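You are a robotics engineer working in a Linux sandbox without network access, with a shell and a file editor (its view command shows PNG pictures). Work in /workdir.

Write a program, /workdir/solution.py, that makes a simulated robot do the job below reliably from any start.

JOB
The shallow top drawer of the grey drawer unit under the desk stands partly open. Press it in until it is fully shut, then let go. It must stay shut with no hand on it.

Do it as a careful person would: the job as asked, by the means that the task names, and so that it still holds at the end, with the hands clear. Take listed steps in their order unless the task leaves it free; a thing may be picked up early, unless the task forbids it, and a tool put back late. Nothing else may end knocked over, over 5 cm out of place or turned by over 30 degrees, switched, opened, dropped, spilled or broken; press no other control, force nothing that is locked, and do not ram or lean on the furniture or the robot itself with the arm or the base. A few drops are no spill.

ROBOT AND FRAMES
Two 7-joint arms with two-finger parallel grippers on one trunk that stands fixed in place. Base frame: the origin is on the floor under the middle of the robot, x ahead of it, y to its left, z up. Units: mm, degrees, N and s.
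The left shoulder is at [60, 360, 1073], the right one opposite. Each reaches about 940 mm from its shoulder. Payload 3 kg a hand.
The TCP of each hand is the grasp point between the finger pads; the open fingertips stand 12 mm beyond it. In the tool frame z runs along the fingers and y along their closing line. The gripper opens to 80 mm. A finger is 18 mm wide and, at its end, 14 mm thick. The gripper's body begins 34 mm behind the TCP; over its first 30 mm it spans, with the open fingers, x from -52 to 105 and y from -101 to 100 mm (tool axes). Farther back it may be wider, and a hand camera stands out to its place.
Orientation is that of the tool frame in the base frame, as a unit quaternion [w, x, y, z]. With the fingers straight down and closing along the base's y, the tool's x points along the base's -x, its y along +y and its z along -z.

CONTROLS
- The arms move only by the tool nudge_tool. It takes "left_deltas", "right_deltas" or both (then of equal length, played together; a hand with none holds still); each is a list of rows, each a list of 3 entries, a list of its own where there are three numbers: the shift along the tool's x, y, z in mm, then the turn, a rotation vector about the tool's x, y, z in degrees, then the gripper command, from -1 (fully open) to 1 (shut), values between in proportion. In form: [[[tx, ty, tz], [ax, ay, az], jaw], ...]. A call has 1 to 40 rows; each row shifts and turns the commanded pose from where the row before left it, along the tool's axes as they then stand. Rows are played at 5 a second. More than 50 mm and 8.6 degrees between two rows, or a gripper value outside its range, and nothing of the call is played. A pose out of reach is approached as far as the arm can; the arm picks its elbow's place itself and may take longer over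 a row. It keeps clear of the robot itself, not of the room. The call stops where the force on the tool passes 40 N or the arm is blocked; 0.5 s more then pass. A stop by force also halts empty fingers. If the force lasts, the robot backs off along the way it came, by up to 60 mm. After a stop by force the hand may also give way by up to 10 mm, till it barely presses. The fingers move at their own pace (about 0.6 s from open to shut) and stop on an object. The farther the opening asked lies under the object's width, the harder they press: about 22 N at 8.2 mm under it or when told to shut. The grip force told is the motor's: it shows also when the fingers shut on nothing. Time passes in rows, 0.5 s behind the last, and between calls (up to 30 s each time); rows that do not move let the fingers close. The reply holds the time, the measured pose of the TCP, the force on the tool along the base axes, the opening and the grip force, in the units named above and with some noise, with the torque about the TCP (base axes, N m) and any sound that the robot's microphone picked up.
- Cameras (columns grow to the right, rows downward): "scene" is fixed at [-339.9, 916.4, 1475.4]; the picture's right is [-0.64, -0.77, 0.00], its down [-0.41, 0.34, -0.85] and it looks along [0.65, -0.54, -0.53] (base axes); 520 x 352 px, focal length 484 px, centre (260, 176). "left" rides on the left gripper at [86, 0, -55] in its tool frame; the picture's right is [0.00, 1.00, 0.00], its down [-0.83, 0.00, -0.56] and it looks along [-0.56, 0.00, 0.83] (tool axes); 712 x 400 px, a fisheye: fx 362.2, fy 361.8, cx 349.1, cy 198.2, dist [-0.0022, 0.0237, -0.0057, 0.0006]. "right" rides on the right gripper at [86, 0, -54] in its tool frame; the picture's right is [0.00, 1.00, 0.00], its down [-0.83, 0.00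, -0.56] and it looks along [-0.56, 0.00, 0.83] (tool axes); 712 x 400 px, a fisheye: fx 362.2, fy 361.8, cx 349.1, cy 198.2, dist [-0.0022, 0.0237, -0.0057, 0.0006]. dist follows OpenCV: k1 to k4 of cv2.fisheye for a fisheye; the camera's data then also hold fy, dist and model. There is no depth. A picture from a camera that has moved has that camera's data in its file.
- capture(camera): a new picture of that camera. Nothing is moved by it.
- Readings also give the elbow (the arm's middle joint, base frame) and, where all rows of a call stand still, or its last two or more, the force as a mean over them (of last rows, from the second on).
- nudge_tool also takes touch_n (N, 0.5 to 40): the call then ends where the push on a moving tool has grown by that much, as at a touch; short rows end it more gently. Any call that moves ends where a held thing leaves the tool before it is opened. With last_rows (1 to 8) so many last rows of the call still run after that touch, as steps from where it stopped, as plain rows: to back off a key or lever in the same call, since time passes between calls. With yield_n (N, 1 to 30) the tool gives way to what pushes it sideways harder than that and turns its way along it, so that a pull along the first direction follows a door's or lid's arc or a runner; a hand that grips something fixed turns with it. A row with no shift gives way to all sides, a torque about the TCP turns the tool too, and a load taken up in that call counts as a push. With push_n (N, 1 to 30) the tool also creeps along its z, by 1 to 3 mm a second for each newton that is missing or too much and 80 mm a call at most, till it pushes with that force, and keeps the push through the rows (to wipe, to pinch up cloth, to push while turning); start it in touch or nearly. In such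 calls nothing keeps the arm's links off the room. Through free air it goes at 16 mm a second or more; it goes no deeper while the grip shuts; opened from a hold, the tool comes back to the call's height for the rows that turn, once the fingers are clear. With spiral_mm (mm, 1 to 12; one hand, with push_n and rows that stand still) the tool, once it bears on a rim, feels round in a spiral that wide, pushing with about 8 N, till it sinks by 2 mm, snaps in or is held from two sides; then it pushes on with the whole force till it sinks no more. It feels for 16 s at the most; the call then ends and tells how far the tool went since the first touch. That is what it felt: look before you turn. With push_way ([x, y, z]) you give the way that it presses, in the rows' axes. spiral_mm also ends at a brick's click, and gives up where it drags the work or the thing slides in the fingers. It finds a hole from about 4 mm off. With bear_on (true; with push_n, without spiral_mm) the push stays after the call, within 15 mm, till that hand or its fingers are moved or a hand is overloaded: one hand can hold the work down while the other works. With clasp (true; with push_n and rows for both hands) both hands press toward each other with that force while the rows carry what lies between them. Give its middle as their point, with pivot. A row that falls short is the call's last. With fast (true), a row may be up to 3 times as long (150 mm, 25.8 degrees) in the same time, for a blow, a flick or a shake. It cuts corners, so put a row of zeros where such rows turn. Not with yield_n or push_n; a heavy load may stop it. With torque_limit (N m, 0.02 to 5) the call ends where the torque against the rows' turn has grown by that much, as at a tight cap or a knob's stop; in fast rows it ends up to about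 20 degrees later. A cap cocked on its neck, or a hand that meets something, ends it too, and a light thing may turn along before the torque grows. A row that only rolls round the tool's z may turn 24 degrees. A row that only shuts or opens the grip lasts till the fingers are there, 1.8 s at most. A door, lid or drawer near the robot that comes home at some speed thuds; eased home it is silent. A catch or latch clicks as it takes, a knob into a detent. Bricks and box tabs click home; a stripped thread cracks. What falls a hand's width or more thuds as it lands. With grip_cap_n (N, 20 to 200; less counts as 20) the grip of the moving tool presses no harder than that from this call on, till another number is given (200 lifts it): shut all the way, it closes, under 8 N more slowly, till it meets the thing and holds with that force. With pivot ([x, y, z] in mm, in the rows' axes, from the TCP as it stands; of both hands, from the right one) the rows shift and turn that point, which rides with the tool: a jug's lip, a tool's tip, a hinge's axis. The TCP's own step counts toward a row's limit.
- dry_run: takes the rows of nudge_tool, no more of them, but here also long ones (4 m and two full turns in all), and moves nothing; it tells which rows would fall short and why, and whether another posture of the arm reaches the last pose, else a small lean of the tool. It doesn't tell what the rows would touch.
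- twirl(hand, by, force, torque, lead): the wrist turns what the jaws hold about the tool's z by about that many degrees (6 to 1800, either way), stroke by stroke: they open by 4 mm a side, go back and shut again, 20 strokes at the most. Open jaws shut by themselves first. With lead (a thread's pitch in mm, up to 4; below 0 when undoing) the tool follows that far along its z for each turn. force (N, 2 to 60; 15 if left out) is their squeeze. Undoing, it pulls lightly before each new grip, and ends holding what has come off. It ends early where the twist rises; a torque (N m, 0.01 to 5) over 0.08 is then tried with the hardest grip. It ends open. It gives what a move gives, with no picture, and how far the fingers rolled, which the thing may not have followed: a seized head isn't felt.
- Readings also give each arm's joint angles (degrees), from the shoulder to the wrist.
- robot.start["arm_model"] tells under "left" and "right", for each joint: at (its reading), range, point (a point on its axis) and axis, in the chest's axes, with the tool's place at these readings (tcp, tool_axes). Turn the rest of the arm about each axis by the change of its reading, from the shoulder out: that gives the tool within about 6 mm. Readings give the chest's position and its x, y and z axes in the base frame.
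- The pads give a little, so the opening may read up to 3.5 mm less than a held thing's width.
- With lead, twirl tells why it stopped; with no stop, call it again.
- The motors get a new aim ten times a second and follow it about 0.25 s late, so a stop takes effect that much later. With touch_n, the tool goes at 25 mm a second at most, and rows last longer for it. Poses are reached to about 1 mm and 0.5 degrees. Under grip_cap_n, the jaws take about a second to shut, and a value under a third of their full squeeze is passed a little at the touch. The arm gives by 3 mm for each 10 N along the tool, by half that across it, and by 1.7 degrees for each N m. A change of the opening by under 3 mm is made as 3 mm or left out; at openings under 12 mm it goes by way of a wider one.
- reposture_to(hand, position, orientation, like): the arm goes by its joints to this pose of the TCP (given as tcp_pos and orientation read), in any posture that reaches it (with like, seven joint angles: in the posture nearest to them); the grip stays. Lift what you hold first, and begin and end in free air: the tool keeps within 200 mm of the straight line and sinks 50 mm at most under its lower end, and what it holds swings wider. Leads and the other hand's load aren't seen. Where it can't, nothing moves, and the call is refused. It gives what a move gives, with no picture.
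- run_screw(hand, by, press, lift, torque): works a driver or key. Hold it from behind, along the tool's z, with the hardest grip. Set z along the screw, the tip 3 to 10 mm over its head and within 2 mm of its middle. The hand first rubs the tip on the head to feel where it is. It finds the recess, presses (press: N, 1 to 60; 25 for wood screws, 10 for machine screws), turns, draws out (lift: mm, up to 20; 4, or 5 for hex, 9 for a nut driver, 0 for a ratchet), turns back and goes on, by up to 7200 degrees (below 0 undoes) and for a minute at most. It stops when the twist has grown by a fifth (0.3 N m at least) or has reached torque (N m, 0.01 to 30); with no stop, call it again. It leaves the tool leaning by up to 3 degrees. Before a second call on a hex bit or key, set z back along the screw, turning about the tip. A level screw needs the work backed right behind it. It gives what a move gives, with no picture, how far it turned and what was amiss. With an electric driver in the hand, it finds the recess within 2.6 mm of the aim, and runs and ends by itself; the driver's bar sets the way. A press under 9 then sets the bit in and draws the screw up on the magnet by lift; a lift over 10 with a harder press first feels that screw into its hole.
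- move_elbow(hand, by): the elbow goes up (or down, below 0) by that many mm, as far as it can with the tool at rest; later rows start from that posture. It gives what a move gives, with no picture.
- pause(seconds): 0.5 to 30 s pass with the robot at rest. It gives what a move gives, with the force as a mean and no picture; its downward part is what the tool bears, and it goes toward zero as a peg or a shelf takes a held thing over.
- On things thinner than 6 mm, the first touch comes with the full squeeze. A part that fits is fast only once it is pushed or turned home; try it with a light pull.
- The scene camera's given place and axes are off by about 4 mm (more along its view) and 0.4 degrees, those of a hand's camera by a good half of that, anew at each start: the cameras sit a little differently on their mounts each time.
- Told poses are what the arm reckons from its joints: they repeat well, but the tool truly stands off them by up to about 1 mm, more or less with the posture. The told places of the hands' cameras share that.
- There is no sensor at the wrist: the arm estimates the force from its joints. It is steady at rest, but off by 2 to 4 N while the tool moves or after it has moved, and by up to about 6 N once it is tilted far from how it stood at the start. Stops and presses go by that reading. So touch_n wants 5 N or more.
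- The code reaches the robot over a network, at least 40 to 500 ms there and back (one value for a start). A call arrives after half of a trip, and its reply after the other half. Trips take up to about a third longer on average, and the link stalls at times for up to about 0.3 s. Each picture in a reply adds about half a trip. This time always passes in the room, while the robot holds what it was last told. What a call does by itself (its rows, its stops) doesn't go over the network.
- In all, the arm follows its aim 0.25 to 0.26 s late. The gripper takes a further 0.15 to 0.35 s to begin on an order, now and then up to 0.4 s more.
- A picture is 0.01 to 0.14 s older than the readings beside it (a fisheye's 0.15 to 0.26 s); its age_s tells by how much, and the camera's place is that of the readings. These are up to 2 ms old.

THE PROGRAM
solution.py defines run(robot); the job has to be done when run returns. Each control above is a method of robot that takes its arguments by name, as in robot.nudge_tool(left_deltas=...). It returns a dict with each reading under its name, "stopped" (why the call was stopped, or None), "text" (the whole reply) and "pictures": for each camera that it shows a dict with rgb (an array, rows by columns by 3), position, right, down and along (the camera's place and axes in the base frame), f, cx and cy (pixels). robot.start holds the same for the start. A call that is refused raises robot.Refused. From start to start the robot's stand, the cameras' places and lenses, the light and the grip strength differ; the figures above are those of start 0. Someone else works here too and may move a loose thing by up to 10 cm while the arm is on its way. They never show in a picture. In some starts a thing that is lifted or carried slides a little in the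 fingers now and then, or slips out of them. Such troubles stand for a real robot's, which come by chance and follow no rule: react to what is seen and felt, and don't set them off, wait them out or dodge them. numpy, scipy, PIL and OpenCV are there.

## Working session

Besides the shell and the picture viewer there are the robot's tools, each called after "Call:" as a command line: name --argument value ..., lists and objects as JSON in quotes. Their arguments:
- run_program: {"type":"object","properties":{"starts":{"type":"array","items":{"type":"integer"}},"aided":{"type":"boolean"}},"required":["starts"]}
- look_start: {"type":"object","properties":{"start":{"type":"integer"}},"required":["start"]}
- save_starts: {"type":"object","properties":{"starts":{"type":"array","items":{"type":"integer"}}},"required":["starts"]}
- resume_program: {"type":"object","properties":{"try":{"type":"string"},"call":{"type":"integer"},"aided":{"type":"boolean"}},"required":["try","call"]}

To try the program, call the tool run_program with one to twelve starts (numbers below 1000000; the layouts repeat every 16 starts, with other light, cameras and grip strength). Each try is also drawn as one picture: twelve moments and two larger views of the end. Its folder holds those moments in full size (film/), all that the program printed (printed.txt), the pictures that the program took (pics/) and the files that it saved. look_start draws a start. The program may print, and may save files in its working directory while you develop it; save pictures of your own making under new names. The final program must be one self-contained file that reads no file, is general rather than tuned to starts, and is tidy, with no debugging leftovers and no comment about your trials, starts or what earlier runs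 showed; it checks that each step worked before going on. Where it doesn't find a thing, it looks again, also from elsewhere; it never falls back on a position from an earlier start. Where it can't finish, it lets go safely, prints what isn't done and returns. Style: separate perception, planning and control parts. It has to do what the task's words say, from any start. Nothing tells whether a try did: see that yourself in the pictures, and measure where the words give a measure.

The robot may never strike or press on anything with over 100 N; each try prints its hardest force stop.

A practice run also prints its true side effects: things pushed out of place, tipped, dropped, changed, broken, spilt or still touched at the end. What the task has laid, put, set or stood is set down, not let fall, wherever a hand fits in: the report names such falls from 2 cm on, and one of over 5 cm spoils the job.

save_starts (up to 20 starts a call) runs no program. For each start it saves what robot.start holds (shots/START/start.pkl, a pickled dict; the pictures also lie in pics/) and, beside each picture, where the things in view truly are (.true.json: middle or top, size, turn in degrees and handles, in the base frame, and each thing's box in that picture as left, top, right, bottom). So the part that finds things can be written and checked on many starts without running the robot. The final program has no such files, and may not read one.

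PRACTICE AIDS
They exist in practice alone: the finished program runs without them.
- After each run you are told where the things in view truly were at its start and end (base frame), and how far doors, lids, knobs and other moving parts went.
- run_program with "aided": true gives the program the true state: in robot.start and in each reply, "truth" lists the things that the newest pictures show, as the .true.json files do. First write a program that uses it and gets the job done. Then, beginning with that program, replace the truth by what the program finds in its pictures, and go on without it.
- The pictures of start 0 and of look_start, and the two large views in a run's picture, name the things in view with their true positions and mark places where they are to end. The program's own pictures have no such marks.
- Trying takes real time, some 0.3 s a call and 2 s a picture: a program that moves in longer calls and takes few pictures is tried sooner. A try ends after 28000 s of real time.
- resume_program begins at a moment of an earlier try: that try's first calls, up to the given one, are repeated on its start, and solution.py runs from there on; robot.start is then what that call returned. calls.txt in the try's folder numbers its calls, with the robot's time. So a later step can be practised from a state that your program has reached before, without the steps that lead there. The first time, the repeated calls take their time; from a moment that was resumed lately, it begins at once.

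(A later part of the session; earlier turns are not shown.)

View /workdir/runs/007_start1600/film.png

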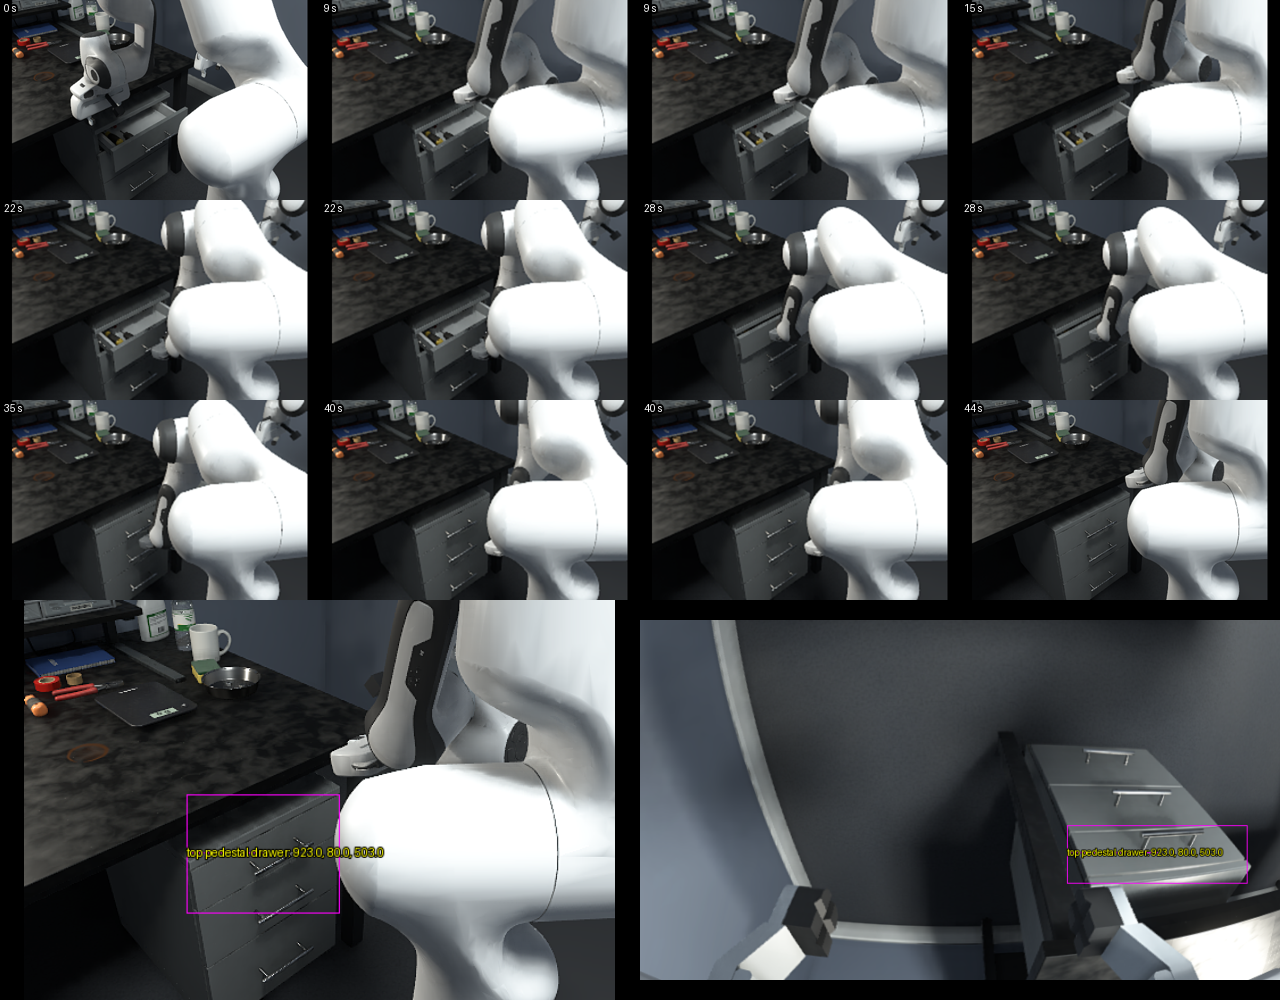

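```bash
cd /workdir; sed -i 's/= 30.0, 15.0, 5.0, 1.5  # mm a row/= 30.0, 15.0, 5.0, 0.9  # mm a row/' dev/main.py; cp dev/main.py solution.py; grep -n 'mm a row' solution.py; tail -5 solution.py; grep -cE '_logged|truth|pickle' solution.py
```

```text
367:FREE_STEP, NEAR_STEP, SLIDE_STEP, EASE_STEP = 30.0, 15.0, 5.0, 0.9  # mm a row
        print("Done: the drawer is shut and stays so with no hand on it.")
    except (JobError, robot.Refused) as trouble:
        print(f"Not done: the drawer is not known to be shut, as {trouble}.")
    finally:
        withdraw(robot, hand)
0
```

Call:
run_program --starts '[32012,48013,64014,80015,96000,112001,128002,254321,377788,501239,733346,918275]'

```text
start 32012: the program ran to its end; ended at 48 s after 16 calls; force stops 0; side effects: none; picture: runs/009_start32012/film.png
truly, at the start (base frame, mm): top pedestal drawer middle [803.0, 80.0, 503.0], slid to 120.0 (shut 0.0, open 455.0); stubby screwdriver middle [711.0, 150.0, 507.0], turned -1.0 degrees; flat screwdriver middle [782.0, 207.0, 506.0], turned 4.0 degrees
truly, at the end (base frame, mm): top pedestal drawer middle [923.0, 80.0, 503.0], slid to 0.0 (shut 0.0, open 455.0)
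truly, parts that move: top pedestal drawer slides from 0 (shut) to 455 (open) mm: 120 at the start, 0 to 120 on the way, 0 at the end; middle pedestal drawer slides from 0 (shut) to 455 (open) mm: 0 at the start, 0 to 0 on the way, 0 at the end
The drawer's front is at [604.  81. 516.] and stands 121 mm out.
Pressed it in by 115.7 mm, up to a stop. Let go, it stands 1.0 mm out.
Done: the drawer is shut and stays so with no hand on it.

start 48013: the program ran to its end; ended at 50 s after 16 calls; force stops 0; side effects: none; picture: runs/009_start48013/film.png
truly, at the start (base frame, mm): top pedestal drawer middle [753.0, 130.0, 503.0], slid to 120.0 (shut 0.0, open 455.0); stubby screwdriver middle [661.0, 200.0, 507.0], turned -1.0 degrees; flat screwdriver middle [732.0, 257.0, 506.0], turned 4.0 degrees; marker pen middle [812.0, 200.0, 499.0], turned 3.0 degrees
truly, at the end (base frame, mm): top pedestal drawer middle [873.0, 130.0, 503.0], slid to 0.0 (shut 0.0, open 455.0)
truly, parts that move: top pedestal drawer slides from 0 (shut) to 455 (open) mm: 120 at the start, -0 to 120 on the way, 0 at the end; middle pedestal drawer slides from 0 (shut) to 455 (open) mm: 0 at the start, 0 to 0 on the way, 0 at the end
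The drawer's front is at [551. 133. 518.] and stands 120 mm out.
Pressed it in by 118.8 mm, up to a stop. Let go, it stands 1.0 mm out.
Done: the drawer is shut and stays so with no hand on it.

start 64014: the program ran to its end; ended at 47 s after 16 calls; force stops 0; side effects: none; picture: runs/009_start64014/film.png
truly, at the start (base frame, mm): top pedestal drawer middle [803.0, 30.0, 503.0], slid to 120.0 (shut 0.0, open 455.0); stubby screwdriver middle [711.0, 100.0, 507.0], turned -1.0 degrees; flat screwdriver middle [782.0, 156.0, 506.0], turned 4.0 degrees
truly, at the end (base frame, mm): top pedestal drawer middle [923.0, 30.0, 503.0], slid to 0.0 (shut 0.0, open 455.0)
truly, parts that move: top pedestal drawer slides from 0 (shut) to 455 (open) mm: 120 at the start, -0 to 120 on the way, 0 at the end; middle pedestal drawer slides from 0 (shut) to 455 (open) mm: 0 at the start, 0 to 0 on the way, 0 at the end
The drawer's front is at [602.  32. 515.] and stands 120 mm out.
Pressed it in by 117.9 mm, up to a stop. Let go, it stands 0.9 mm out.
Done: the drawer is shut and stays so with no hand on it.

start 80015: the program ran to its end; ended at 50 s after 16 calls; force stops 0; side effects: none; picture: runs/009_start80015/film.png
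truly, at the start (base frame, mm): top pedestal drawer middle [803.0, 30.0, 503.0], slid to 120.0 (shut 0.0, open 455.0); stubby screwdriver middle [711.0, 100.0, 507.0], turned -1.0 degrees; flat screwdriver middle [782.0, 156.0, 506.0], turned 4.0 degrees; marker pen middle [862.0, 100.0, 499.0], turned 3.0 degrees
truly, at the end (base frame, mm): top pedestal drawer middle [923.0, 30.0, 503.0], slid to 0.0 (shut 0.0, open 455.0)
truly, parts that move: top pedestal drawer slides from 0 (shut) to 455 (open) mm: 120 at the start, 0 to 120 on the way, 0 at the end; middle pedestal drawer slides from 0 (shut) to 455 (open) mm: 0 at the start, 0 to 0 on the way, 0 at the end
The drawer's front is at [600.  29. 518.] and stands 121 mm out.
Pressed it in by 119.1 mm, up to a stop. Let go, it stands 0.9 mm out.
Done: the drawer is shut and stays so with no hand on it.

start 96000: the program ran to its end; ended at 51 s after 16 calls; force stops 0; side effects: none; picture: runs/009_start96000/film.png
truly, at the start (base frame, mm): top pedestal drawer middle [803.0, 80.0, 503.0], slid to 120.0 (shut 0.0, open 455.0); stubby screwdriver middle [711.0, 150.0, 507.0], turned -1.0 degrees; flat screwdriver middle [782.0, 207.0, 506.0], turned 4.0 degrees
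truly, at the end (base frame, mm): top pedestal drawer middle [923.0, 80.0, 503.0], slid to 0.0 (shut 0.0, open 455.0)
truly, parts that move: top pedestal drawer slides from 0 (shut) to 455 (open) mm: 120 at the start, 0 to 120 on the way, 0 at the end; middle pedestal drawer slides from 0 (shut) to 455 (open) mm: 0 at the start, 0 to 0 on the way, 0 at the end
The drawer's front is at [595.  78. 518.] and stands 121 mm out.
Pressed it in by 124.6 mm, up to a stop. Let go, it stands -1.3 mm out.
Done: the drawer is shut and stays so with no hand on it.

start 112001: the program ran to its end; ended at 48 s after 16 calls; force stops 0; side effects: none; picture: runs/009_start112001/film.png
truly, at the start (base frame, mm): top pedestal drawer middle [753.0, 130.0, 503.0], slid to 120.0 (shut 0.0, open 455.0); stubby screwdriver middle [661.0, 200.0, 507.0], turned -1.0 degrees; flat screwdriver middle [732.0, 257.0, 506.0], turned 4.0 degrees
truly, at the end (base frame, mm): top pedestal drawer middle [873.0, 130.0, 503.0], slid to 0.0 (shut 0.0, open 455.0)
truly, parts that move: top pedestal drawer slides from 0 (shut) to 455 (open) mm: 120 at the start, 0 to 120 on the way, 0 at the end; middle pedestal drawer slides from 0 (shut) to 455 (open) mm: 0 at the start, 0 to 0 on the way, 0 at the end
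The drawer's front is at [549. 133. 521.] and stands 121 mm out.
Pressed it in by 120.6 mm, up to a stop. Let go, it stands -0.5 mm out.
Done: the drawer is shut and stays so with no hand on it.

start 128002: the program ran to its end; ended at 51 s after 16 calls; force stops 0; side effects: none; picture: runs/009_start128002/film.png
truly, at the start (base frame, mm): top pedestal drawer middle [803.0, 30.0, 503.0], slid to 120.0 (shut 0.0, open 455.0); stubby screwdriver middle [711.0, 100.0, 507.0], turned -1.0 degrees; flat screwdriver middle [782.0, 156.0, 506.0], turned 4.0 degrees; marker pen middle [862.0, 100.0, 499.0], turned 3.0 degrees; steel parts dish middle [1060.0, -120.0, 771.0], turned -90.0 degrees
truly, at the end (base frame, mm): top pedestal drawer middle [923.0, 30.0, 503.0], slid to 0.0 (shut 0.0, open 455.0)
truly, parts that move: top pedestal drawer slides from 0 (shut) to 455 (open) mm: 120 at the start, 0 to 120 on the way, 0 at the end; middle pedestal drawer slides from 0 (shut) to 455 (open) mm: 0 at the start, 0 to 0 on the way, 0 at the end
The drawer's front is at [603.  32. 512.] and stands 120 mm out.
Pressed it in by 116.4 mm, up to a stop. Let go, it stands 1.1 mm out.
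Done: the drawer is shut and stays so with no hand on it.

start 254321: the program ran to its end; ended at 50 s after 16 calls; force stops 0; side effects: none; picture: runs/009_start254321/film.png
truly, at the start (base frame, mm): top pedestal drawer middle [753.0, 130.0, 503.0], slid to 120.0 (shut 0.0, open 455.0); stubby screwdriver middle [661.0, 200.0, 507.0], turned -1.0 degrees; flat screwdriver middle [732.0, 257.0, 506.0], turned 4.0 degrees
truly, at the end (base frame, mm): top pedestal drawer middle [873.0, 130.0, 503.0], slid to 0.0 (shut 0.0, open 455.0)
truly, parts that move: top pedestal drawer slides from 0 (shut) to 455 (open) mm: 120 at the start, 0 to 120 on the way, 0 at the end; middle pedestal drawer slides from 0 (shut) to 455 (open) mm: 0 at the start, 0 to 0 on the way, 0 at the end
The drawer's front is at [550. 129. 517.] and stands 121 mm out.
Pressed it in by 119.7 mm, up to a stop. Let go, it stands 1.4 mm out.
Done: the drawer is shut and stays so with no hand on it.

start 377788: the program ran to its end; ended at 48 s after 16 calls; force stops 0; side effects: none; picture: runs/009_start377788/film.png
truly, at the start (base frame, mm): top pedestal drawer middle [803.0, 80.0, 503.0], slid to 120.0 (shut 0.0, open 455.0); stubby screwdriver middle [711.0, 150.0, 507.0], turned -1.0 degrees; flat screwdriver middle [782.0, 207.0, 506.0], turned 4.0 degrees
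truly, at the end (base frame, mm): top pedestal drawer middle [923.0, 80.0, 503.0], slid to 0.0 (shut 0.0, open 455.0)
truly, parts that move: top pedestal drawer slides from 0 (shut) to 455 (open) mm: 120 at the start, -0 to 120 on the way, 0 at the end; middle pedestal drawer slides from 0 (shut) to 455 (open) mm: 0 at the start, 0 to 0 on the way, 0 at the end
The drawer's front is at [601.  80. 514.] and stands 120 mm out.
Pressed it in by 118.2 mm, up to a stop. Let go, it stands 0.6 mm out.
Done: the drawer is shut and stays so with no hand on it.

start 501239: the program ran to its end; ended at 51 s after 16 calls; force stops 0; side effects: none; picture: runs/009_start501239/film.png
truly, at the start (base frame, mm): top pedestal drawer middle [753.0, 130.0, 503.0], slid to 120.0 (shut 0.0, open 455.0); stubby screwdriver middle [661.0, 200.0, 507.0], turned -1.0 degrees; flat screwdriver middle [732.0, 257.0, 506.0], turned 4.0 degrees; steel parts dish middle [1010.0, -20.0, 771.0], turned -90.0 degrees
truly, at the end (base frame, mm): top pedestal drawer middle [873.0, 130.0, 503.0], slid to -0.0 (shut 0.0, open 455.0)
truly, parts that move: top pedestal drawer slides from 0 (shut) to 455 (open) mm: 120 at the start, -0 to 120 on the way, -0 at the end; middle pedestal drawer slides from 0 (shut) to 455 (open) mm: 0 at the start, 0 to 0 on the way, 0 at the end
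The drawer's front is at [550. 128. 517.] and stands 121 mm out.
Pressed it in by 119.0 mm, up to a stop. Let go, it stands 0.9 mm out.
Done: the drawer is shut and stays so with no hand on it.

start 733346: the program ran to its end; ended at 45 s after 16 calls; force stops 0; side effects: none; picture: runs/009_start733346/film.png
truly, at the start (base frame, mm): top pedestal drawer middle [803.0, 30.0, 503.0], slid to 120.0 (shut 0.0, open 455.0); flat screwdriver middle [782.0, 156.0, 506.0], turned 4.0 degrees; stubby screwdriver middle [711.0, 100.0, 507.0], turned -1.0 degrees
truly, at the end (base frame, mm): top pedestal drawer middle [923.0, 30.0, 503.0], slid to -0.0 (shut 0.0, open 455.0)
truly, parts that move: top pedestal drawer slides from 0 (shut) to 455 (open) mm: 120 at the start, 0 to 120 on the way, -0 at the end; middle pedestal drawer slides from 0 (shut) to 455 (open) mm: 0 at the start, 0 to 0 on the way, 0 at the end
The drawer's front is at [601.  29. 514.] and stands 121 mm out.
Pressed it in by 118.1 mm, up to a stop. Let go, it stands 0.9 mm out.
Done: the drawer is shut and stays so with no hand on it.

start 918275: the program ran to its end; ended at 49 s after 16 calls; force stops 0; side effects: none; picture: runs/009_start918275/film.png
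truly, at the start (base frame, mm): top pedestal drawer middle [803.0, 80.0, 503.0], slid to 120.0 (shut 0.0, open 455.0); stubby screwdriver middle [711.0, 150.0, 507.0], turned -1.0 degrees; flat screwdriver middle [782.0, 207.0, 506.0], turned 4.0 degrees; marker pen middle [862.0, 150.0, 499.0], turned 3.0 degrees; steel parts dish middle [1060.0, -70.0, 771.0], turned -90.0 degrees
truly, at the end (base frame, mm): top pedestal drawer middle [923.0, 80.0, 503.0], slid to 0.0 (shut 0.0, open 455.0)
truly, parts that move: top pedestal drawer slides from 0 (shut) to 455 (open) mm: 120 at the start, -0 to 120 on the way, 0 at the end; middle pedestal drawer slides from 0 (shut) to 455 (open) mm: 0 at the start, 0 to 0 on the way, 0 at the end
The drawer's front is at [600.  84. 511.] and stands 120 mm out.
Pressed it in by 118.9 mm, up to a stop. Let go, it stands 0.7 mm out.
Done: the drawer is shut and stays so with no hand on it.
```

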